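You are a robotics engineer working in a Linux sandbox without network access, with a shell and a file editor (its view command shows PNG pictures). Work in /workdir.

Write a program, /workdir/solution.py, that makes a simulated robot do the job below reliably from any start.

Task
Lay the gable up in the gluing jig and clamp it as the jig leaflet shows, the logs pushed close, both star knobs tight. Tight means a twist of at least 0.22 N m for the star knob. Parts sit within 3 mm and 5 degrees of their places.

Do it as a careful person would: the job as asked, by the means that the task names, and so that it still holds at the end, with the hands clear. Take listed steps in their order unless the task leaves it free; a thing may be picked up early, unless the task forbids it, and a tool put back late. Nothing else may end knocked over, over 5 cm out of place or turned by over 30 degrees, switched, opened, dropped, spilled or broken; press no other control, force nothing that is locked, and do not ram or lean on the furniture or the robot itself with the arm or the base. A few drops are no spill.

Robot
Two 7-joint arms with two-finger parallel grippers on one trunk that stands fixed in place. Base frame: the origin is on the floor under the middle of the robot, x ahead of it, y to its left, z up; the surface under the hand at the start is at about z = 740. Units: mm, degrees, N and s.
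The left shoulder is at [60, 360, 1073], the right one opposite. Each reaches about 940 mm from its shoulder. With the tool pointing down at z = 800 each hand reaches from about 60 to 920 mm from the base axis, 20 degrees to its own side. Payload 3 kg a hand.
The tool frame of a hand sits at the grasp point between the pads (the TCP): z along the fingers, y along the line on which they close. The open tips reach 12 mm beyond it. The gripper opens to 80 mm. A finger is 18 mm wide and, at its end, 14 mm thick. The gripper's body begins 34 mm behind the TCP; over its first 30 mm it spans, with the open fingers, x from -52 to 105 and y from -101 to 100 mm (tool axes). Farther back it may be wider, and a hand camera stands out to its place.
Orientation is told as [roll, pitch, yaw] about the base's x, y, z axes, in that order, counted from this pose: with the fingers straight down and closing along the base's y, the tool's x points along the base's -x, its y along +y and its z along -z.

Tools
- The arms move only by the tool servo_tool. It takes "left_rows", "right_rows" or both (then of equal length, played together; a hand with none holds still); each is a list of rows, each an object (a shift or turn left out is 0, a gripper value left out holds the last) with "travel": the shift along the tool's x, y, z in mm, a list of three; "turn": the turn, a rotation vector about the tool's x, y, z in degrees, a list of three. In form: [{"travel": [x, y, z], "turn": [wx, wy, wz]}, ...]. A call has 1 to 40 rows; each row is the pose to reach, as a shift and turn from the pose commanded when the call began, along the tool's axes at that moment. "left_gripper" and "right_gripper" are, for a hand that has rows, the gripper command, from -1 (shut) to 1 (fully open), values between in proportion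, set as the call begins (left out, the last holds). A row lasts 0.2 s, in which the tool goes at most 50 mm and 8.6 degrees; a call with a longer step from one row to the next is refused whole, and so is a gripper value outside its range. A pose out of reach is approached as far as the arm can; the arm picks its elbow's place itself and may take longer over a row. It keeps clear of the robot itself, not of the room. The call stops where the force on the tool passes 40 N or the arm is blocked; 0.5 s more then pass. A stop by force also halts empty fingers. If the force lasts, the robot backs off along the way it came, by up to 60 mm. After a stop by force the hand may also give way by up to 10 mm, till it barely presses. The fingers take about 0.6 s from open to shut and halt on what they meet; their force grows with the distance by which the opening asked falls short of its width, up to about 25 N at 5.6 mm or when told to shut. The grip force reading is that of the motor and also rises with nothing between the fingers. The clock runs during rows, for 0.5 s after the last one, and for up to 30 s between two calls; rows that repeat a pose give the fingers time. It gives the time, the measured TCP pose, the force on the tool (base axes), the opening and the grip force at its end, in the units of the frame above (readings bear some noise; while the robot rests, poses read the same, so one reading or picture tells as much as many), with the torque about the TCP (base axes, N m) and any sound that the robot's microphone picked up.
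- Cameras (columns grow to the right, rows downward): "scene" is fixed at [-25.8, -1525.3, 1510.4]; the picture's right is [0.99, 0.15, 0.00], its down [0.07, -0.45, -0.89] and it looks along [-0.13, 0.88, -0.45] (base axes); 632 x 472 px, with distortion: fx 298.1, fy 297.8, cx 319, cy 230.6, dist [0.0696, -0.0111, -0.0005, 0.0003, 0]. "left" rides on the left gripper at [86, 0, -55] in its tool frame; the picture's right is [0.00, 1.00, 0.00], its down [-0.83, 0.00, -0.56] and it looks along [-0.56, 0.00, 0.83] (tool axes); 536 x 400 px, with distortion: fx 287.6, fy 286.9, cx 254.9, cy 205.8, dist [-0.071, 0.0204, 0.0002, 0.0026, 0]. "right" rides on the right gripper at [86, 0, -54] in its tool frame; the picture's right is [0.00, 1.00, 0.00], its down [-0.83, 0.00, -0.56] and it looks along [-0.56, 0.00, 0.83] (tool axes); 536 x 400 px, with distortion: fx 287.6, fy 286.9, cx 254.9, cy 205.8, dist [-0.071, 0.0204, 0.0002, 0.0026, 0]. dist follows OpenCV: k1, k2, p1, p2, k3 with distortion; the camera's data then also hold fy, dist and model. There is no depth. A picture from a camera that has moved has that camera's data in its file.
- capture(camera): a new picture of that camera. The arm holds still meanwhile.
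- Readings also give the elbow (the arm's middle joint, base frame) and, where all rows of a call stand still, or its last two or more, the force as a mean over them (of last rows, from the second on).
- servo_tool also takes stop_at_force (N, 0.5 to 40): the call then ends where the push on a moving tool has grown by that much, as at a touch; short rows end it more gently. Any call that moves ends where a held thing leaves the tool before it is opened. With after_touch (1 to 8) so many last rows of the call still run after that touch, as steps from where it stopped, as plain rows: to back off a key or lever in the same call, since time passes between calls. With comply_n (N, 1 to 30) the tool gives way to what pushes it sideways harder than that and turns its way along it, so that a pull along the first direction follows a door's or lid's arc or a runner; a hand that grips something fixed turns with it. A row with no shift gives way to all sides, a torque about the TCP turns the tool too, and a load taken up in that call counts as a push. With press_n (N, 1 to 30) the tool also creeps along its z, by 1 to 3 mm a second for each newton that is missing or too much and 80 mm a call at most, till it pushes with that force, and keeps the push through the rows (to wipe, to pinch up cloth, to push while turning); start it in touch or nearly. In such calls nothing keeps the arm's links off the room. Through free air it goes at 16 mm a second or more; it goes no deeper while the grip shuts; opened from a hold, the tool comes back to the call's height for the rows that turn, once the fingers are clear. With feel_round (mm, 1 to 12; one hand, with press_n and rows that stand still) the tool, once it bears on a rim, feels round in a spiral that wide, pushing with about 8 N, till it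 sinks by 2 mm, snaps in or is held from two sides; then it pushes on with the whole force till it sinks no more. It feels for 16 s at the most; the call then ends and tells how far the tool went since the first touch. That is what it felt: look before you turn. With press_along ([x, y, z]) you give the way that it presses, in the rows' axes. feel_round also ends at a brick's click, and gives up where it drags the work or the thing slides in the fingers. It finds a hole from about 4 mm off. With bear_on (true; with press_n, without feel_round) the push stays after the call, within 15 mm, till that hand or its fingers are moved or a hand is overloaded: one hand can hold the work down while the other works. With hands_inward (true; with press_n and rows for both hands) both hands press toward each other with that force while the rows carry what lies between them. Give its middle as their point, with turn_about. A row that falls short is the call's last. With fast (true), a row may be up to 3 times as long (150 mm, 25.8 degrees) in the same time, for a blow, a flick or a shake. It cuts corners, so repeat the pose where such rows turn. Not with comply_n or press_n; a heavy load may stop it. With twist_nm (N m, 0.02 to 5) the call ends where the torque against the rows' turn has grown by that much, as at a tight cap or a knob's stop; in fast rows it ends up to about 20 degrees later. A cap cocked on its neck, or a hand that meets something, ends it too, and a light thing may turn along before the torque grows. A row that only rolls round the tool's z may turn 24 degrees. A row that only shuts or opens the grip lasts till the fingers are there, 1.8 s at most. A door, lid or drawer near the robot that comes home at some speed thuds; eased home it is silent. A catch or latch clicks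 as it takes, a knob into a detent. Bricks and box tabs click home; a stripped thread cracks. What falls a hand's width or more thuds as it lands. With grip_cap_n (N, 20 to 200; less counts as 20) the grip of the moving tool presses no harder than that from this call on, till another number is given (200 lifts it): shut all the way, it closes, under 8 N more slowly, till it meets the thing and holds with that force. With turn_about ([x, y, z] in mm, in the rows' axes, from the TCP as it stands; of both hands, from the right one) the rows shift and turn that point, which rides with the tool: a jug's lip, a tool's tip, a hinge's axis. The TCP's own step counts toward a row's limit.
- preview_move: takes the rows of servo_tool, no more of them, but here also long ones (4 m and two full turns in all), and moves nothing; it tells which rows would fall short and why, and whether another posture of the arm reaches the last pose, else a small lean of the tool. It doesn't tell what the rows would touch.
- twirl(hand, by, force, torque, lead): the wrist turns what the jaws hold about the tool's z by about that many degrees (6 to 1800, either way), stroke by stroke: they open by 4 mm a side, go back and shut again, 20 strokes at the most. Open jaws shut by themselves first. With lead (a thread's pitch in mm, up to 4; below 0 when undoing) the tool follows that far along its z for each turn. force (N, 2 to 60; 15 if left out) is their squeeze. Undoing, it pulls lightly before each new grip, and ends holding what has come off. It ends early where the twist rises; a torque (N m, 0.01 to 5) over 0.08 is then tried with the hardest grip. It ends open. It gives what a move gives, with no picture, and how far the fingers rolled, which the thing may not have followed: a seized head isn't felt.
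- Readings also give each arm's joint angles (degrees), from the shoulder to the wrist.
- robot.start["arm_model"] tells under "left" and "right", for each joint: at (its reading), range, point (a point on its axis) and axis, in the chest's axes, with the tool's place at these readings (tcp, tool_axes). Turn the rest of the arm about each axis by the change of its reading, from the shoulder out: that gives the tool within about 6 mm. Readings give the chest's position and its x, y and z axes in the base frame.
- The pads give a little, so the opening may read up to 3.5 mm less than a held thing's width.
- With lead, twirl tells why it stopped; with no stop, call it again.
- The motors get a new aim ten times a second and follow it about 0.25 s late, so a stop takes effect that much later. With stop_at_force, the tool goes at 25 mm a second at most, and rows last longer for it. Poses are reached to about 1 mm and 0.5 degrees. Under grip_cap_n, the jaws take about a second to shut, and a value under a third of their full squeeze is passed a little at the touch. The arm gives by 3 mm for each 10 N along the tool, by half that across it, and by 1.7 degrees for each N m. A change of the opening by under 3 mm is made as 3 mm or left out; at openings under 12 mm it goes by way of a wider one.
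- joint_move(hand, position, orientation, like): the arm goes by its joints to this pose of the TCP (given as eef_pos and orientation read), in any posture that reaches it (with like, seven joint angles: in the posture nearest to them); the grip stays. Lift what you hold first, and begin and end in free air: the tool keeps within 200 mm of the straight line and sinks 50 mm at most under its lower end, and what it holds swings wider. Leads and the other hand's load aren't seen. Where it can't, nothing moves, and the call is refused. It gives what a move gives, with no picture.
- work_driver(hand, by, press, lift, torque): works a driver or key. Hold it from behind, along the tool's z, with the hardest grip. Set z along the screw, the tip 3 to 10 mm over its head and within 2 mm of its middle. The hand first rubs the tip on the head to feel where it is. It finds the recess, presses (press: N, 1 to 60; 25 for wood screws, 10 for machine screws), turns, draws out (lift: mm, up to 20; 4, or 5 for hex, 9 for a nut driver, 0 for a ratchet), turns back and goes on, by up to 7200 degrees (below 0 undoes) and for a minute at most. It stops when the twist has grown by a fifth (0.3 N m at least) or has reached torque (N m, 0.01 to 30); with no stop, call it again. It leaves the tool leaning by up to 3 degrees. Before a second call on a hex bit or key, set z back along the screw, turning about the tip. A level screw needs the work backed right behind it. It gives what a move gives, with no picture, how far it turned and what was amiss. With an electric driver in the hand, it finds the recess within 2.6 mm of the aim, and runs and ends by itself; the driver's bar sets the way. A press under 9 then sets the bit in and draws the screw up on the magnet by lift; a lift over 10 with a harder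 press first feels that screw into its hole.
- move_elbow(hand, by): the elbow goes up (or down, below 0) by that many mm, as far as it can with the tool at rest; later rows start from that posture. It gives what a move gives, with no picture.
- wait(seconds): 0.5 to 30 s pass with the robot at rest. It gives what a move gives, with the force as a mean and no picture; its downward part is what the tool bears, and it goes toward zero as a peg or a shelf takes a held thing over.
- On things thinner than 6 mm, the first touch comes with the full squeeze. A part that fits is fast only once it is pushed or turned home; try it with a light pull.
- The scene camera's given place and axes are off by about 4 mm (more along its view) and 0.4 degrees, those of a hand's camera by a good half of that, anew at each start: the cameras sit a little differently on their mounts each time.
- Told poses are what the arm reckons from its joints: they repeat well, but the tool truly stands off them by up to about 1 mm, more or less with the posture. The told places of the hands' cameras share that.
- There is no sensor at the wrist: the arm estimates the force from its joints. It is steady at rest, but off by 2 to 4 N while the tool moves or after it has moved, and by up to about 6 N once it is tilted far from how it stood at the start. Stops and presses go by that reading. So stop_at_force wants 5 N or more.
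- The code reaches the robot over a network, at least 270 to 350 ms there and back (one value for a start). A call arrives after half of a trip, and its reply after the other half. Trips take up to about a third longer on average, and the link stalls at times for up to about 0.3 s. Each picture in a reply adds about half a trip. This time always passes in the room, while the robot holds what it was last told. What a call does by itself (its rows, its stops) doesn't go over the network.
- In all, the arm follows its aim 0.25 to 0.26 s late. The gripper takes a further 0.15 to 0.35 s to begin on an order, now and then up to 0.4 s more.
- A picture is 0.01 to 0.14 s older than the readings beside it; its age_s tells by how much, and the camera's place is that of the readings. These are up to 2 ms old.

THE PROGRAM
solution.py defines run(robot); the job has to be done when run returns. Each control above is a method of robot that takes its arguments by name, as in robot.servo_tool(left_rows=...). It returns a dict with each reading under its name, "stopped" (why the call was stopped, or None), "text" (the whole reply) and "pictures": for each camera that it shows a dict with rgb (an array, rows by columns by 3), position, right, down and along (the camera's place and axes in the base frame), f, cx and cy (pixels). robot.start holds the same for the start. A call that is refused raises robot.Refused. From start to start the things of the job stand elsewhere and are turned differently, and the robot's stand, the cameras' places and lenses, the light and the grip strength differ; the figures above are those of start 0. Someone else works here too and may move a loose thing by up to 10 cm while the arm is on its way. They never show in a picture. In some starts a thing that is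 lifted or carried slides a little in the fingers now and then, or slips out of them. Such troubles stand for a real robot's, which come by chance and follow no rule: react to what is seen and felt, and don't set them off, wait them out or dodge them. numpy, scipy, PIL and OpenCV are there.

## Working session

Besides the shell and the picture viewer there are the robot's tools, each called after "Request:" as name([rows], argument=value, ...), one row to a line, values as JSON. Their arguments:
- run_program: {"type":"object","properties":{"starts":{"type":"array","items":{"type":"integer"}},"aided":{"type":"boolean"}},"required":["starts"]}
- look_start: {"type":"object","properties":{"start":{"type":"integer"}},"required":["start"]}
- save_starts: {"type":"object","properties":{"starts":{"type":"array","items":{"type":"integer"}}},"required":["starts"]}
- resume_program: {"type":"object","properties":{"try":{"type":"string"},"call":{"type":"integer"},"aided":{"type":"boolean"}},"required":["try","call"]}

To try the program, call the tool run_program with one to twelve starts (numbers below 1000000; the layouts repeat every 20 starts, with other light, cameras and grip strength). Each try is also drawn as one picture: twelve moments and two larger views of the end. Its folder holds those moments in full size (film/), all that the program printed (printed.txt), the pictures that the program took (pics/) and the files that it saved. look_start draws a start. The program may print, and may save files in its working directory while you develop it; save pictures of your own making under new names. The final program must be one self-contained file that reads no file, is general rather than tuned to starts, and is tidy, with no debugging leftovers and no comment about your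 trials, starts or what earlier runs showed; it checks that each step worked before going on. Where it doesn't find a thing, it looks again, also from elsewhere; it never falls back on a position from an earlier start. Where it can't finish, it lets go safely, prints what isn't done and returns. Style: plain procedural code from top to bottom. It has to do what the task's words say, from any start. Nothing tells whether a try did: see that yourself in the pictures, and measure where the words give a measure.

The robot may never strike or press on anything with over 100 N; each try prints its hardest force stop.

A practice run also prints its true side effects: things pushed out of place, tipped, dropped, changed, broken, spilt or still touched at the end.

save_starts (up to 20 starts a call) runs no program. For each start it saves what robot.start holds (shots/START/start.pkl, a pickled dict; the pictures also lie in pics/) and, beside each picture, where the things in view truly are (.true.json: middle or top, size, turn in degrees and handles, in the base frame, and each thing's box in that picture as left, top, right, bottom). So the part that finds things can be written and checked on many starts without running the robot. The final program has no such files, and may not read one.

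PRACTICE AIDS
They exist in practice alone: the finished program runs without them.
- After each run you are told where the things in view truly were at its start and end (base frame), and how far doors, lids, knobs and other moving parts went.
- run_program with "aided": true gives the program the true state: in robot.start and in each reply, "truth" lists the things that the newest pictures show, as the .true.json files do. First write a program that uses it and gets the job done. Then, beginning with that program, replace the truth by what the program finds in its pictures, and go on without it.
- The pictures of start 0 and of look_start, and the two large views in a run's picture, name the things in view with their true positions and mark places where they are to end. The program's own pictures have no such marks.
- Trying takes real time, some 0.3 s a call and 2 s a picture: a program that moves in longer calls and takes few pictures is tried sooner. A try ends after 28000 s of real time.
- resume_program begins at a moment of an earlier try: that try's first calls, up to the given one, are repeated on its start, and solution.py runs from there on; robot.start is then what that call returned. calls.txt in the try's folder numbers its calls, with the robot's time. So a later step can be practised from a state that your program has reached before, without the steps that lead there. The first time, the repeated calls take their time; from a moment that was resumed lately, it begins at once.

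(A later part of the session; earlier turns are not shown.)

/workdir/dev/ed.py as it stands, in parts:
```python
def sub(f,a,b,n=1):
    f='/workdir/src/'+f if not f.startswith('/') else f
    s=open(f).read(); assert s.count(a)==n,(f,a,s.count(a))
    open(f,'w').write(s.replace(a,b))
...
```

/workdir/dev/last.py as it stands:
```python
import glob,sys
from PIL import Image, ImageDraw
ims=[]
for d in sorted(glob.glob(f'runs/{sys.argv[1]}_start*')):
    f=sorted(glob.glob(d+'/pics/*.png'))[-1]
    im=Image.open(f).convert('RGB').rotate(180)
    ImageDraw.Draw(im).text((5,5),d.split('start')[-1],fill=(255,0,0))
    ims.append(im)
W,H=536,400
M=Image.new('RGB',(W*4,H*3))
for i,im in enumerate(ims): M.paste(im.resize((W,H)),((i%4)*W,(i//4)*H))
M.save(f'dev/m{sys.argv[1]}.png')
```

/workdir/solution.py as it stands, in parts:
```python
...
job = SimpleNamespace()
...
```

Request:
resume_program(try="runs/046_start348", call=71)

```text
start 348: the program ran to its end; ended at 415 s after 147 calls; force stops 0; side effects: none; picture: runs/050_start348/film.png
truly, at the start (base frame, mm): eaves mitered log middle [475.0, 271.0, 756.0], turned -90.0 degrees; upper mitered log middle [540.0, 263.0, 756.0], turned -90.0 degrees; peak mitered log middle [410.0, 279.0, 756.0], turned -90.0 degrees; heel spacer middle [416.0, -351.0, 756.0], turned -92.0 degrees; clamping bar middle [303.0, -405.0, 755.0], turned -87.0 degrees; thick washer middle [449.0, -243.0, 758.0], turned -92.0 degrees; heel spacer middle [553.0, -343.0, 756.0], turned 68.0 degrees; clamping bar middle [477.0, -447.0, 755.0], turned 146.0 degrees; thick washer middle [447.0, -313.0, 758.0], turned -92.0 degrees; star knob middle [537.0, -263.0, 759.0], turned 161.0 degrees; star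 knob middle [493.0, -326.0, 759.0], turned -86.0 degrees; gable stock board middle [450.0, 275.0, 744.0], turned -90.0 degrees; gluing jig middle [470.0, -30.0, 771.0], turned -90.0 degrees; clamp board middle [426.0, -332.0, 751.0], turned -92.0 degrees; jig leaflet middle [725.0, 71.0, 873.0], turned -90.0 degrees; bed leaflet middle [739.0, -450.0, 873.0], turned -90.0 degrees
truly, at the end (base frame, mm): eaves mitered log middle [475.0, 271.0, 756.0], turned -90.0 degrees; lower mitered log middle [308.0, 348.0, 756.0], turned -114.0 degrees; upper mitered log middle [449.0, -30.0, 768.0], turned -90.0 degrees; peak mitered log middle [469.0, -30.0, 768.0], turned -90.0 degrees; heel spacer middle [416.0, -351.0, 756.0], turned -92.0 degrees; clamping bar middle [353.0, -380.0, 755.0], turned -95.0 degrees; heel spacer middle [553.0, -343.0, 756.0], turned 68.0 degrees; clamping bar middle [477.0, -447.0, 755.0], turned 146.0 degrees; star knob middle [537.0, -263.0, 759.0], turned 161.0 degrees; star knob middle [493.0, -326.0, 759.0], turned -86.0 degrees; clamp board middle [426.0, -332.0, 751.0], turned -92.0 degrees; gluing jig middle [470.0, -30.0, 771.0], turned -90.0 degrees
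 other arm; short by 28.0 mm and 5.0 degrees)']
left [ 262. -360.  812.   -0.    0.   60.] 9.44
  MISHAP the left arm did not get there 306 [274.2, -327.3, 858.2] [0.1, -0.2, 56.5] [89.7, 47.1, -21.9, 83.3, 19.8, 53.6, 118.8] [92.1, 77.0, 1232.0] None ['left hand out of reach, approached as far as the arm can: row 17 (row 17: the arm would meet the other arm; short by 15.0 mm and 1.0 degrees)']
left [ 262. -360.  812.   -0.    0. -190.] 5.25
  there 326 [260.4, -357.6, 809.5] [-0.1, -0.2, 170.0] [53.3, 59.7, 30.8, 72.4, -31.8, 56.5, -101.0] [210.9, 87.1, 1170.8] None []
  down 328 [262.2, -360.4, 787.0] [-0.3, 0.2, 170.0] [54.4, 62.5, 29.7, 70.1, -32.5, 55.6, -100.9] [208.9, 81.0, 1154.8] None []
  jig 332 [430.7, -30.6, 845.5] [0.1, -0.1, -90.2] [29.4, 20.8, 16.3, 129.6, -11.3, 30.8, -35.8] [211.0, 248.0, 1339.8] None []
left [ 235. -260.  812.   -0.    0.   60.] 9.47
  there 349 [233.8, -260.3, 812.7] [0.2, 0.2, 59.9] [104.2, 43.3, -32.4, 103.6, 33.2, 42.8, 113.8] [37.2, 90.1, 1255.2] None []
  down 350 [233.8, -260.6, 788.0] [0.2, 0.2, 59.8] [102.8, 46.0, -30.5, 102.7, 34.4, 40.8, 113.0] [38.8, 81.0, 1240.9] None []
  jig 356 [429.1, -30.2, 845.3] [-0.1, -0.1, -90.2] [60.6, 20.4, -13.4, 129.9, 9.5, 30.6, -50.4] [168.2, 208.1, 1341.1] None []
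left [ 235. -260.  812.   -0.    0. -120.] 5.01
  there 373 [233.6, -258.8, 809.4] [0.1, 0.2, -120.1] [49.0, 41.7, 27.1, 104.2, -28.0, 40.8, -28.3] [206.0, 135.0, 1259.9] None []
  down 374 [235.2, -259.9, 786.9] [0.1, 0.2, -120.1] [49.9, 44.4, 25.8, 103.1, -29.2, 39.2, -27.7] [209.2, 126.9, 1247.0] None []
  jig 377 [430.6, -29.4, 844.8] [-0.3, 0.2, -90.1] [22.2, 21.8, 23.1, 129.3, -15.8, 31.8, -32.7] [222.0, 259.1, 1338.2] None []
left [ 300. -400.  812.   -0.  -12.  -87.] 1.87
  there 394 [300.9, -400.0, 809.1] [0.2, -11.8, -87.0] [54.2, 63.8, 27.3, 66.4, -29.2, 44.6, -2.7] [214.1, 82.0, 1147.1] None []
  down 395 [300.3, -399.4, 787.6] [0.3, -11.8, -87.0] [54.8, 66.0, 26.5, 65.5, -29.5, 43.1, -2.6] [214.1, 78.1, 1134.0] None []
  jig 399 [430.5, -29.7, 844.8] [-0.3, -0.2, -90.1] [12.9, 23.8, 32.0, 129.0, -22.7, 32.6, -28.0] [237.0, 275.0, 1334.0] None []
left [ 290. -300.  812.  -10.   15.   90.] 4.91
  MISHAP the left arm did not get there 415 [293.5, -290.9, 848.6] [-10.1, 14.9, 88.5] [130.5, 76.2, -73.9, 101.2, 87.6, 55.7, 118.9] [-82.3, 71.2, 1125.9] None ['left hand out of reach, approached as far as the arm can: row 17 (row 17: joint 7 at its end (1 is at the shoulder); short by 11.0 mm and 2.0 degrees)']
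```

```bash
cd /workdir; cut -c1-330 runs/050_start348/printed.txt | head -24; diff -r src src_v8
```

```text
right [262. 360. 812.   0.   0. -60.] 9.44
  MISHAP the right arm did not get there 176 [289.2, 306.2, 868.2] [0.4, 0.1, -54.0] [81.7, 41.5, -13.0, 89.2, 11.0, 50.2, 118.9] [116.9, -96.0, 1256.0] None ['right hand out of reach, approached as far as the arm can: row 16 (row 16: the arm would meet the other arm; short by 42.0 mm and 4.0 degrees)']
right [262. 360. 812.   0.   0. 190.] 5.25
  there 197 [263.4, 360.7, 811.1] [-0.1, 0.2, -170.0] [53.7, 59.9, 30.4, 71.5, -31.8, 56.6, -101.2] [208.9, -85.9, 1170.0] None []
  down 198 [264.3, 359.9, 786.1] [-0.1, 0.2, -170.1] [54.2, 62.4, 29.5, 70.5, -32.4, 54.9, -101.1] [209.9, -81.8, 1156.0] None []
  jig 202 [430.2, -29.9, 844.4] [0.0, -0.1, 89.6] [23.9, 15.7, 16.6, 138.1, -9.6, 27.1, -41.2] [198.0, -272.9, 1355.9] None []
right [235. 260. 812.   0.   0. -60.] 9.47
  MISHAP the right arm did not get there 219 [253.8, 229.0, 858.6] [-0.2, -0.1, -55.9] [88.9, 30.3, -17.9, 111.3, 13.9, 40.6, 118.6] [89.8, -133.1, 1306.0] None ['right hand out of reach, approached as far as the arm can: row 15 (row 15: the arm would meet the other arm; short by 16.0 mm and 2.0 degrees)']
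right [235. 260. 812.   0.   0. 120.] 5.01
  there 238 [234.6, 260.7, 811.9] [0.1, 0.0, 119.9] [50.0, 41.3, 25.9, 103.9, -26.0, 40.8, -29.5] [202.0, -134.2, 1261.0] None []
  down 240 [235.6, 260.5, 786.7] [0.1, 0.0, 119.9] [50.9, 44.2, 24.6, 103.1, -27.4, 38.8, -28.8] [206.0, -126.0, 1247.1] None []
  jig 243 [429.5, -29.9, 844.9] [0.2, -0.1, 90.3] [18.4, 16.1, 21.9, 138.1, -12.4, 27.6, -39.7] [203.0, -279.9, 1354.9] None []
right [300. 400. 812.   0. -12.  87.] 1.87
  there 260 [300.6, 401.2, 812.4] [-0.1, -12.3, 87.1] [55.8, 62.6, 24.5, 67.0, -25.4, 43.4, -4.4] [208.9, -80.0, 1152.0] None []
  down 261 [301.5, 400.6, 787.1] [0.0, -12.1, 87.0] [56.4, 65.5, 23.8, 65.3, -25.7, 42.2, -4.6] [209.0, -76.3, 1135.1] None []
  jig 265 [430.2, -30.1, 845.1] [0.0, 0.1, 89.9] [10.5, 17.3, 29.2, 137.7, -17.8, 28.3, -35.5] [212.0, -290.9, 1352.7] None []
right [290. 300. 812.  10.  15. -90.] 4.91
  MISHAP the right arm did not get there 282 [308.9, 259.2, 863.9] [9.1, 13.6, -82.4] [110.8, 42.3, -43.8, 109.4, 51.7, 30.2, 119.0] [21.8, -99.9, 1266.9] None ['right hand out of reach, approached as far as the arm can: row 16 (row 16: the arm would meet the other arm; short by 28.0 mm and 5.0 degrees)']
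left [ 262. -360.  812.   -0.    0.   60.] 9.44
  MISHAP the left arm did not get there 306 [274.2, -327.3, 858.2] [0.1, -0.2, 56.5] [89.7, 47.1, -21.9, 83.3, 19.8, 53.6, 118.8] [92.1, 77.0, 1232.0] None ['left hand out of reach, approached as far as the arm can: row 17 (row 17: the arm would meet the other arm; short by 15.0 mm and 1.0 degrees)']
left [ 262. -360.  812.   -0.    0. -190.] 5.25
  there 326 [260.4, -357.6, 809.5] [-0.1, -0.2, 170.0] [53.3, 59.7, 30.8, 72.4, -31.8, 56.5, -101.0] [210.9, 87.1, 1170.8] None []
  down 328 [262.2, -360.4, 787.0] [-0.3, 0.2, 170.0] [54.4, 62.5, 29.7, 70.1, -32.5, 55.6, -100.9] [208.9, 81.0, 1154.8] None []
  jig 332 [430.7, -30.6, 845.5] [0.1, -0.1, -90.2] [29.4, 20.8, 16.3, 129.6, -11.3, 30.8, -35.8] [211.0, 248.0, 1339.8] None []
diff -r src/60_move.py src_v8/60_move.py
59,60c59
<             kind = Shortfall if "blocked" in job.reply["stopped"] else Mishap
<             raise kind(f"the {hand} hand was stopped on its way: {job.reply['stopped'][:90]}")
---
>             raise Mishap(f"the {hand} hand was stopped on its way: {job.reply['stopped'][:90]}")
102,103c101,102
<     model = job.robot.start["arm_model"][hand]
<     first, limits = np.array(model["at"]), np.transpose(model["range"]) + [[3], [-3]]
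---
>     first = np.array(job.robot.start[f"{hand}_joint angles"])
>     limits = np.transpose(job.robot.start["arm_model"][hand]["range"]) + [[3], [-3]]
123,126c122,123
< def use(hand, y=0.0):
<     """Make room for this hand by parking the other one, and unwind its arm if that is twisted far round.
< 
<     It is also unwound to work at a y on the other side, or its elbow might swing in over the chest."""
---
> def use(hand):
>     """Make room for this hand by parking the other one, and unwind its arm if that is twisted far round."""
130c127
<     if np.abs(job.reply[f"{hand}_joint angles"][0:5:2]).max() > 110 or y * SIDE[hand] < -150:
---
>     if np.abs(job.reply[f"{hand}_joint angles"][0:5:2]).max() > 110:
diff -r src/70_steps.py src_v8/70_steps.py
103c103
<     use(hand, aim[1])
---
>     use(hand)
156c156
<     use(hand, part.pose[1, 3])
---
>     use(hand)
```

```bash
cd /workdir; python - <<'E'
exec(open('dev/ed.py').read())
sub('60_move.py','''            kind = Shortfall if "blocked" in job.reply["stopped"] else Mishap
            raise kind(f''','''            trouble = Shortfall if "blocked" in job.reply["stopped"] else Mishap
            raise trouble(f''')
E
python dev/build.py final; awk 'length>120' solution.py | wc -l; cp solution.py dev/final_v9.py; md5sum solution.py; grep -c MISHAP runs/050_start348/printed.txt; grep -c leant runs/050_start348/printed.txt
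```

```text
1610 lines
0
1232428a2e1f503a9796f568def56803  solution.py
5
0
```

Request:
run_program(starts=[360,361,362,363,364,365,366,367,368,369])

```text
start 360: the program ran to its end; ended at 988 s after 285 calls; force stops 0; side effects: none; picture: runs/051_start360/film.png
truly, at the start (base frame, mm): eaves mitered log middle [625.0, 321.0, 756.0], turned -90.0 degrees; lower mitered log middle [462.0, 302.0, 756.0], turned -70.0 degrees; upper mitered log middle [690.0, 313.0, 756.0], turned -90.0 degrees; peak mitered log middle [560.0, 403.0, 756.0], turned -118.0 degrees; heel spacer middle [523.0, -412.0, 756.0], turned -54.0 degrees; clamping bar middle [439.0, -377.0, 751.0], turned 92.0 degrees; thick washer middle [610.0, -201.0, 758.0], turned -88.0 degrees; heel spacer middle [437.0, -265.0, 753.0], turned 2.0 degrees; clamping bar middle [530.0, -264.0, 755.0], turned 91.0 degrees; thick washer middle [613.0, -271.0, 758.0], turned -88.0 degrees; star knob middle [758.0, -267.0, 753.0], turned 166.0 degrees; star knob middle [673.0, -414.0, 759.0], turned 39.0 degrees; clamp board middle [594.0, -292.0, 751.0], turned -88.0 degrees; gable stock board middle [600.0, 325.0, 744.0], turned -90.0 degrees; gluing jig middle [620.0, 20.0, 771.0], turned -90.0 degrees; jig leaflet middle [872.0, 54.0, 873.0], turned -89.0 degrees
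truly, at the end (base frame, mm): eaves mitered log middle [558.0, 19.0, 768.0], turned -91.0 degrees; lower mitered log middle [577.0, 18.0, 768.0], turned -91.0 degrees; upper mitered log middle [597.0, 18.0, 768.0], turned -91.0 degrees; peak mitered log middle [616.0, 17.0, 768.0], turned -91.0 degrees; clamping bar middle [624.0, -18.0, 781.0], turned -1.0 degrees; thick washer middle [651.0, -19.0, 789.0], turned -73.0 degrees; heel spacer middle [693.0, -19.0, 768.0], turned -75.0 degrees; clamping bar middle [626.0, 52.0, 781.0], turned -1.0 degrees; thick washer middle [652.0, 51.0, 789.0], turned -75.0 degrees; star knob middle [651.0, -18.0, 801.0], turned 139.0 degrees; star knob middle [652.0, 52.0, 801.0], turned 34.0 degrees
truly, parts that move: gift box left lid wing turns from 90 (shut) to 0 (open) degrees: 0 at the start, 0 to 0 on the way, 0 at the end; gift box lid turns from 90 (shut) to 0 (open) degrees: 0 at the start, 0 to 0 on the way, 0 at the end
The gable is laid up and clamped.

start 361: the program ran to its end; ended at 933 s after 259 calls; force stops 0; side effects: none; picture: runs/051_start361/film.png
truly, at the start (base frame, mm): eaves mitered log middle [625.0, 271.0, 756.0], turned -90.0 degrees; lower mitered log middle [495.0, 287.0, 756.0], turned -90.0 degrees; upper mitered log middle [677.0, 238.0, 756.0], turned 95.0 degrees; peak mitered log middle [553.0, 385.0, 756.0], turned -103.0 degrees; heel spacer middle [726.0, -426.0, 756.0], turned 158.0 degrees; clamping bar middle [480.0, -421.0, 755.0], turned 89.0 degrees; thick washer middle [620.0, -245.0, 758.0], turned -90.0 degrees; heel spacer middle [724.0, -472.0, 756.0], turned -155.0 degrees; clamping bar middle [550.0, -315.0, 755.0], turned -90.0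 degrees; thick washer middle [620.0, -315.0, 758.0], turned -90.0 degrees; star knob middle [527.0, -474.0, 759.0], turned -92.0 degrees; star knob middle [762.0, -373.0, 751.0], turned -83.0 degrees; gable stock board middle [600.0, 275.0, 744.0], turned -90.0 degrees; clamp board middle [600.0, -335.0, 751.0], turned -90.0 degrees; gluing jig middle [620.0, -30.0, 771.0], turned -90.0 degrees
truly, at the end (base frame, mm): eaves mitered log middle [559.0, -30.0, 768.0], turned -90.0 degrees; lower mitered log middle [578.0, -30.0, 768.0], turned -90.0 degrees; upper mitered log middle [598.0, -30.0, 768.0], turned -90.0 degrees; peak mitered log middle [617.0, -30.0, 768.0], turned -90.0 degrees; clamping bar middle [627.0, 5.0, 781.0], turned 0.0 degrees; thick washer middle [652.0, -66.0, 789.0], turned -90.0 degrees; clamping bar middle [626.0, -65.0, 781.0], turned 0.0 degrees; star knob middle [652.0, 5.0, 801.0], turned -85.0 degrees; star knob middle [652.0, -65.0, 801.0], turned -150.0 degrees
The gable is laid up and clamped.

start 362: the program ran to its end; ended at 981 s after 296 calls; force stops 0; side effects: none; picture: runs/051_start362/film.png
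truly, at the start (base frame, mm): eaves mitered log middle [525.0, 371.0, 756.0], turned -90.0 degrees; lower mitered log middle [380.0, 452.0, 756.0], turned 92.0 degrees; upper mitered log middle [590.0, 363.0, 756.0], turned -90.0 degrees; peak mitered log middle [461.0, 397.0, 756.0], turned 113.0 degrees; clamping bar middle [356.0, -298.0, 755.0], turned -103.0 degrees; thick washer middle [520.0, -145.0, 758.0], turned -90.0 degrees; heel spacer middle [568.0, -329.0, 756.0], turned -38.0 degrees; clamping bar middle [450.0, -215.0, 755.0], turned -90.0 degrees; thick washer middle [520.0, -215.0, 758.0], turned -90.0 degrees; star knob middle [631.0, -195.0, 759.0], turned -45.0 degrees; star knob middle [365.0, -158.0, 759.0], turned 166.0 degrees; clamp board middle [500.0, -235.0, 751.0], turned -90.0 degrees; gable stock board middle [500.0, 375.0, 744.0], turned -90.0 degrees; gluing jig middle [520.0, 70.0, 771.0], turned -90.0 degrees; jig leaflet middle [780.0, 202.0, 873.0], turned -91.0 degrees; bed leaflet middle [789.0, -350.0, 873.0], turned -90.0 degrees
truly, at the end (base frame, mm): eaves mitered log middle [460.0, 70.0, 768.0], turned -90.0 degrees; lower mitered log middle [479.0, 69.0, 768.0], turned -90.0 degrees; upper mitered log middle [499.0, 69.0, 768.0], turned -90.0 degrees; peak mitered log middle [518.0, 69.0, 768.0], turned -90.0 degrees; heel spacer middle [596.0, 103.0, 768.0], turned -75.0 degrees; clamping bar middle [528.0, 103.0, 781.0], turned 0.0 degrees; thick washer middle [553.0, 34.0, 789.0], turned -90.0 degrees; heel spacer middle [595.0, 34.0, 768.0], turned 14.0 degrees; clamping bar middle [527.0, 33.0, 781.0], turned 0.0 degrees; star knob middle [553.0, 34.0, 801.0], turned -77.0 degrees; star knob middle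 [554.0, 104.0, 801.0], turned 140.0 degrees
truly, parts that move: gift box left side turns from 90 (shut) to 0 (open) degrees: 0 at the start, 0 to 0 on the way, 0 at the end; gift box left back ear turns from 90 (shut) to 0 (open) degrees: 0 at the start, 0 to 0 on the way, 0 at the end; gift box left lid wing turns from 90 (shut) to 0 (open) degrees: 0 at the start, 0 to 0 on the way, 0 at the end; gift box lid turns from 90 (shut) to 0 (open) degrees: 0 at the start, 0 to 0 on the way, 0 at the end
Setback: the lower log slipped out of the fingers
Setback: the spacer is no longer where it was
The gable is laid up and clamped.

start 363: the program ran to its end; ended at 961 s after 265 calls; force stops 0; side effects: none; picture: runs/051_start363/film.png
truly, at the start (base frame, mm): eaves mitered log middle [649.0, 256.0, 756.0], turned -90.0 degrees; lower mitered log middle [510.0, 228.0, 756.0], turned 106.0 degrees; upper mitered log middle [713.0, 272.0, 756.0], turned -89.0 degrees; peak mitered log middle [582.0, 285.0, 756.0], turned -89.0 degrees; heel spacer middle [541.0, -447.0, 756.0], turned 147.0 degrees; clamping bar middle [540.0, -315.0, 755.0], turned -90.0 degrees; thick washer middle [670.0, -245.0, 758.0], turned -90.0 degrees; heel spacer middle [652.0, -493.0, 747.0], turned -110.0 degrees; clamping bar middle [600.0, -315.0, 755.0], turned -90.0 degrees; thick washer middle [670.0, -315.0, 758.0], turned -90.0 degrees; star knob middle [763.0, -309.0, 759.0], turned 72.0 degrees; star knob middle [816.0, -426.0, 753.0], turned 115.0 degrees; gable stock board middle [622.0, 282.0, 744.0], turned -89.0 degrees; clamp board middle [650.0, -335.0, 751.0], turned -90.0 degrees; gluing jig middle [670.0, -30.0, 771.0], turned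 -90.0 degrees; jig leaflet middle [919.0, 10.0, 873.0], turned -92.0 degrees
truly, at the end (base frame, mm): eaves mitered log middle [610.0, -30.0, 768.0], turned -90.0 degrees; lower mitered log middle [629.0, -30.0, 768.0], turned -90.0 degrees; upper mitered log middle [649.0, -30.0, 768.0], turned -90.0 degrees; peak mitered log middle [668.0, -30.0, 768.0], turned -90.0 degrees; heel spacer middle [746.0, 5.0, 768.0], turned -166.0 degrees; clamping bar middle [677.0, 5.0, 781.0], turned 0.0 degrees; thick washer middle [704.0, -64.0, 789.0], turned -90.0 degrees; clamping bar middle [677.0, -65.0, 781.0], turned 1.0 degrees; star knob middle [704.0, 5.0, 801.0], turned 69.0 degrees; star knob middle [704.0, -65.0, 801.0], turned 77.0 degrees
truly, parts that move: gift box left side turns from 90 (shut) to 0 (open) degrees: 0 at the start, 0 to 0 on the way, 0 at the end; gift box left lid wing turns from 90 (shut) to 0 (open) degrees: 0 at the start, 0 to 0 on the way, 0 at the end
The gable is laid up and clamped.

start 364: the program ran to its end; ended at 968 s after 268 calls; force stops 0; side effects: none; picture: runs/051_start364/film.png
truly, at the start (base frame, mm): eaves mitered log middle [625.0, 421.0, 756.0], turned -90.0 degrees; lower mitered log middle [434.0, 364.0, 752.0], turned 100.0 degrees; upper mitered log middle [690.0, 413.0, 756.0], turned -90.0 degrees; peak mitered log middle [531.0, 474.0, 756.0], turned 86.0 degrees; heel spacer middle [641.0, -261.0, 756.0], turned 81.0 degrees; clamping bar middle [454.0, -239.0, 753.0], turned -71.0 degrees; thick washer middle [634.0, -97.0, 758.0], turned -90.0 degrees; heel spacer middle [702.0, -314.0, 756.0], turned -154.0 degrees; clamping bar middle [570.0, -247.0,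 755.0], turned -96.0 degrees; thick washer middle [634.0, -167.0, 758.0], turned -90.0 degrees; star knob middle [754.0, -180.0, 759.0], turned -97.0 degrees; star knob middle [712.0, -113.0, 759.0], turned 144.0 degrees; gable stock board middle [600.0, 425.0, 744.0], turned -90.0 degrees; gluing jig middle [620.0, 120.0, 771.0], turned -90.0 degrees; clamp board middle [614.0, -187.0, 751.0], turned -90.0 degrees
truly, at the end (base frame, mm): eaves mitered log middle [559.0, 120.0, 768.0], turned -90.0 degrees; lower mitered log middle [579.0, 120.0, 768.0], turned -90.0 degrees; upper mitered log middle [598.0, 120.0, 768.0], turned -90.0 degrees; peak mitered log middle [618.0, 119.0, 768.0], turned -90.0 degrees; heel spacer middle [695.0, 154.0, 768.0], turned 116.0 degrees; clamping bar middle [627.0, 154.0, 781.0], turned 0.0 degrees; thick washer middle [652.0, 155.0, 789.0], turned -88.0 degrees; heel spacer middle [695.0, 84.0, 768.0], turned -124.0 degrees; clamping bar middle [627.0, 84.0, 781.0], turned 0.0 degrees; star knob middle [653.0, 84.0, 801.0], turned -123.0 degrees; star knob middle [653.0, 154.0, 801.0], turned 128.0 degrees
The gable is laid up and clamped.

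start 365: the program ran to its end; ended at 990 s after 285 calls; force stops 0; side effects: none; picture: runs/051_start365/film.png
truly, at the start (base frame, mm): eaves mitered log middle [475.0, 371.0, 756.0], turned -90.0 degrees; lower mitered log middle [314.0, 327.0, 756.0], turned 131.0 degrees; upper mitered log middle [553.0, 314.0, 756.0], turned 90.0 degrees; peak mitered log middle [322.0, 456.0, 756.0], turned -178.0 degrees; heel spacer middle [519.0, -266.0, 756.0], turned -52.0 degrees; clamping bar middle [304.0, -157.0, 755.0], turned 117.0 degrees; thick washer middle [470.0, -145.0, 758.0], turned -90.0 degrees; heel spacer middle [290.0, -288.0, 752.0], turned 99.0 degrees; clamping bar middle [400.0, -215.0, 755.0], turned -90.0 degrees; thick washer middle [470.0, -215.0, 758.0], turned -90.0 degrees; star knob middle [592.0, -283.0, 759.0], turned -70.0 degrees; star knob middle [516.0, -348.0, 759.0], turned 1.0 degrees; gable stock board middle [450.0, 375.0, 744.0], turned -90.0 degrees; gluing jig middle [470.0, 70.0, 771.0], turned -90.0 degrees; jig leaflet middle [724.0, 128.0, 873.0], turned -92.0 degrees; clamp board middle [450.0, -235.0, 751.0], turned -90.0 degrees
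truly, at the end (base frame, mm): eaves mitered log middle [409.0, 71.0, 768.0], turned -90.0 degrees; lower mitered log middle [429.0, 70.0, 768.0], turned -90.0 degrees; upper mitered log middle [448.0, 70.0, 768.0], turned -90.0 degrees; peak mitered log middle [468.0, 70.0, 768.0], turned -90.0 degrees; heel spacer middle [545.0, 105.0, 768.0], turned -22.0 degrees; clamping bar middle [477.0, 35.0, 781.0], turned 0.0 degrees; thick washer middle [503.0, 34.0, 789.0], turned -91.0 degrees; heel spacer middle [545.0, 35.0, 768.0], turned 51.0 degrees; clamping bar middle [477.0, 105.0, 781.0], turned 0.0 degrees; star knob middle [503.0, 35.0, 801.0], turned -80.0 degrees; star knob middle [503.0, 105.0, 801.0], turned 1.0 degrees
The gable is laid up and clamped.

start 366: the program ran to its end; ended at 947 s after 285 calls; force stops 0; side effects: none; picture: runs/051_start366/film.png
truly, at the start (base frame, mm): eaves mitered log middle [475.0, 421.0, 756.0], turned -90.0 degrees; lower mitered log middle [345.0, 437.0, 756.0], turned -90.0 degrees; upper mitered log middle [540.0, 413.0, 756.0], turned -90.0 degrees; peak mitered log middle [437.0, 526.0, 756.0], turned -84.0 degrees; heel spacer middle [456.0, -277.0, 756.0], turned -3.0 degrees; clamping bar middle [318.0, -210.0, 755.0], turned 121.0 degrees; thick washer middle [482.0, -104.0, 758.0], turned -89.0 degrees; heel spacer middle [386.0, -331.0, 756.0], turned 161.0 degrees; clamping bar middle [414.0, -176.0, 755.0], turned -89.0 degrees; thick washer middle [484.0, -174.0, 758.0], turned -89.0 degrees; star knob middle [568.0, -299.0, 759.0], turned 92.0 degrees; star knob middle [549.0, -189.0, 759.0], turned 99.0 degrees; gable stock board middle [450.0, 425.0, 744.0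], turned -90.0 degrees; gluing jig middle [470.0, 120.0, 771.0], turned -90.0 degrees; clamp board middle [464.0, -195.0, 751.0], turned -89.0 degrees
truly, at the end (base frame, mm): eaves mitered log middle [409.0, 120.0, 768.0], turned -90.0 degrees; lower mitered log middle [429.0, 120.0, 768.0], turned -90.0 degrees; upper mitered log middle [448.0, 120.0, 768.0], turned -90.0 degrees; peak mitered log middle [468.0, 119.0, 768.0], turned -90.0 degrees; heel spacer middle [545.0, 153.0, 768.0], turned 28.0 degrees; clamping bar middle [477.0, 84.0, 781.0], turned 0.0 degrees; thick washer middle [503.0, 84.0, 789.0], turned -74.0 degrees; heel spacer middle [545.0, 84.0, 768.0], turned -167.0 degrees; clamping bar middle [477.0, 154.0, 781.0], turned 0.0 degrees; star knob middle [503.0, 154.0, 801.0], turned 101.0 degrees
truly, parts that move: gift box lid flap turns from 90 (shut) to 0 (open) degrees: 0 at the start, 0 to 0 on the way, 0 at the end
Setback: the upper log slipped out of the fingers
The gable is laid up and clamped.

start 367: the program ran to its end; ended at 878 s after 247 calls; force stops 0; side effects: none; picture: runs/051_start367/film.png
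truly, at the start (base frame, mm): eaves mitered log middle [558.0, 322.0, 756.0], turned -89.0 degrees; lower mitered log middle [427.0, 336.0, 756.0], turned -89.0 degrees; upper mitered log middle [623.0, 315.0, 756.0], turned -89.0 degrees; peak mitered log middle [489.0, 402.0, 756.0], turned -112.0 degrees; heel spacer middle [412.0, -210.0, 756.0], turned 106.0 degrees; clamping bar middle [635.0, -429.0, 755.0], turned -78.0 degrees; thick washer middle [570.0, -195.0, 758.0], turned -90.0 degrees; heel spacer middle [509.0, -478.0, 747.0], turned -146.0 degrees; clamping bar middle [407.0, -327.0, 755.0], turned 58.0 degrees; thick washer middle [570.0, -265.0, 758.0], turned -90.0 degrees; star knob middle [514.0, -371.0, 759.0], turned 149.0 degrees; star knob middle [668.0, -229.0, 759.0], turned -112.0 degrees; gluing jig middle [570.0, 20.0, 771.0], turned -90.0 degrees; gable stock board middle [532.0, 326.0, 744.0], turned -89.0 degrees; clamp board middle [550.0, -285.0, 751.0], turned -90.0 degrees; jig leaflet middle [835.0, 70.0, 873.0], turned -90.0 degrees
truly, at the end (base frame, mm): eaves mitered log middle [510.0, 20.0, 768.0], turned -90.0 degrees; lower mitered log middle [529.0, 20.0, 768.0], turned -90.0 degrees; upper mitered log middle [549.0, 20.0, 768.0], turned -90.0 degrees; peak mitered log middle [569.0, 20.0, 768.0], turned -90.0 degrees; clamping bar middle [577.0, 54.0, 781.0], turned 0.0 degrees; thick washer middle [604.0, 54.0, 789.0], turned -75.0 degrees; clamping bar middle [578.0, -15.0, 781.0], turned 0.0 degrees; star knob middle [604.0, 55.0, 801.0], turned 143.0 degrees; star knob middle [604.0, -15.0, 801.0], turned -134.0 degrees
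The gable is laid up and clamped.

start 368: the program ran to its end; ended at 927 s after 256 calls; force stops 0; side effects: none; picture: runs/051_start368/film.png
truly, at the start (base frame, mm): eaves mitered log middle [475.0, 271.0, 756.0], turned -90.0 degrees; lower mitered log middle [308.0, 348.0, 756.0], turned -114.0 degrees; upper mitered log middle [540.0, 263.0, 756.0], turned -90.0 degrees; peak mitered log middle [410.0, 279.0, 756.0], turned -90.0 degrees; clamping bar middle [303.0, -405.0, 755.0], turned -87.0 degrees; heel spacer middle [553.0, -342.0, 756.0], turned 68.0 degrees; clamping bar middle [477.0, -446.0, 755.0], turned 146.0 degrees; star knob middle [537.0, -263.0, 759.0], turned 161.0 degrees; star knob middle [493.0, -326.0, 759.0], turned -86.0 degrees; gable stock board middle [450.0, 275.0, 744.0], turned -90.0 degrees; jig leaflet middle [725.0, 71.0, 873.0], turned -90.0 degrees; bed leaflet middle [739.0, -450.0, 873.0], turned -90.0 degrees; gluing jig middle [470.0, -30.0, 771.0], turned -90.0 degrees; doll blanket middle [744.0, 425.0, 761.0], its own corners [[713.0, 425.0, 741.0], [721.0, 327.0, 742.0], [759.0, 358.0, 753.0], [848.0, 543.0, 750.0]], 29% lying open; clamp board middle [426.0, -332.0, 751.0], turned -92.0 degrees
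truly, at the end (base frame, mm): eaves mitered log middle [410.0, -30.0, 768.0], turned -90.0 degrees; lower mitered log middle [429.0, -30.0, 768.0], turned -90.0 degrees; upper mitered log middle [449.0, -30.0, 768.0], turned -90.0 degrees; peak mitered log middle [469.0, -31.0, 768.0], turned -90.0 degrees; thick washer middle [504.0, -66.0, 789.0], turned -76.0 degrees; star knob middle [504.0, 5.0, 801.0], turned 144.0 degrees
truly, parts that move: gift box lid flap turns from 90 (shut) to 0 (open) degrees: 0 at the start, 0 to 0 on the way, 0 at the end; gift box lid turns from 90 (shut) to 0 (open) degrees: 0 at the start, 0 to 0 on the way, 0 at the end; gift box back wall turns from 90 (shut) to 0 (open) degrees: -0 at the start, -0 to -0 on the way, -0 at the end
The gable is laid up and clamped.

start 369: the program ran to its end; ended at 905 s after 257 calls; force stops 0; side effects: none; picture: runs/051_start369/film.png
truly, at the start (base frame, mm): eaves mitered log middle [625.0, 371.0, 756.0], turned -90.0 degrees; lower mitered log middle [484.0, 417.0, 756.0], turned -61.0 degrees; upper mitered log middle [690.0, 363.0, 756.0], turned -90.0 degrees; peak mitered log middle [560.0, 379.0, 756.0], turned -90.0 degrees; heel spacer middle [722.0, -287.0, 756.0], turned -45.0 degrees; clamping bar middle [480.0, -214.0, 755.0], turned -94.0 degrees; thick washer middle [615.0, -153.0, 758.0], turned -94.0 degrees; clamping bar middle [533.0, -197.0, 755.0], turned -104.0 degrees; thick washer middle [610.0, -223.0, 758.0], turned -94.0 degrees; star knob middle [604.0, -367.0, 759.0], turned 168.0 degrees; star knob middle [682.0, -382.0, 759.0], turned -128.0 degrees; gable stock board middle [600.0, 375.0, 744.0], turned -90.0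 degrees; clamp board middle [589.0, -241.0, 751.0], turned -94.0 degrees; bed leaflet middle [889.0, -350.0, 873.0], turned -90.0 degrees; gluing jig middle [620.0, 70.0, 771.0], turned -90.0 degrees; jig leaflet middle [875.0, 109.0, 873.0], turned -89.0 degrees
truly, at the end (base frame, mm): eaves mitered log middle [559.0, 69.0, 768.0], turned -90.0 degrees; lower mitered log middle [578.0, 70.0, 768.0], turned -90.0 degrees; upper mitered log middle [598.0, 70.0, 768.0], turned -90.0 degrees; peak mitered log middle [618.0, 70.0, 768.0], turned -90.0 degrees; heel spacer middle [695.0, 35.0, 768.0], turned -28.0 degrees; clamping bar middle [627.0, 35.0, 781.0], turned 0.0 degrees; thick washer middle [653.0, 34.0, 789.0], turned -78.0 degrees; heel spacer middle [695.0, 105.0, 768.0], turned 46.0 degrees; clamping bar middle [626.0, 105.0, 781.0], turned 0.0 degrees; star knob middle [653.0, 35.0, 801.0], turned 153.0 degrees; star knob middle [653.0, 105.0, 801.0], turned -132.0 degrees
The gable is laid up and clamped.
```

```bash
cd /workdir; md5sum solution.py; python dev/last.py 051; ls dev/m051.png
```

```text
1232428a2e1f503a9796f568def56803  solution.py
dev/m051.png
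```

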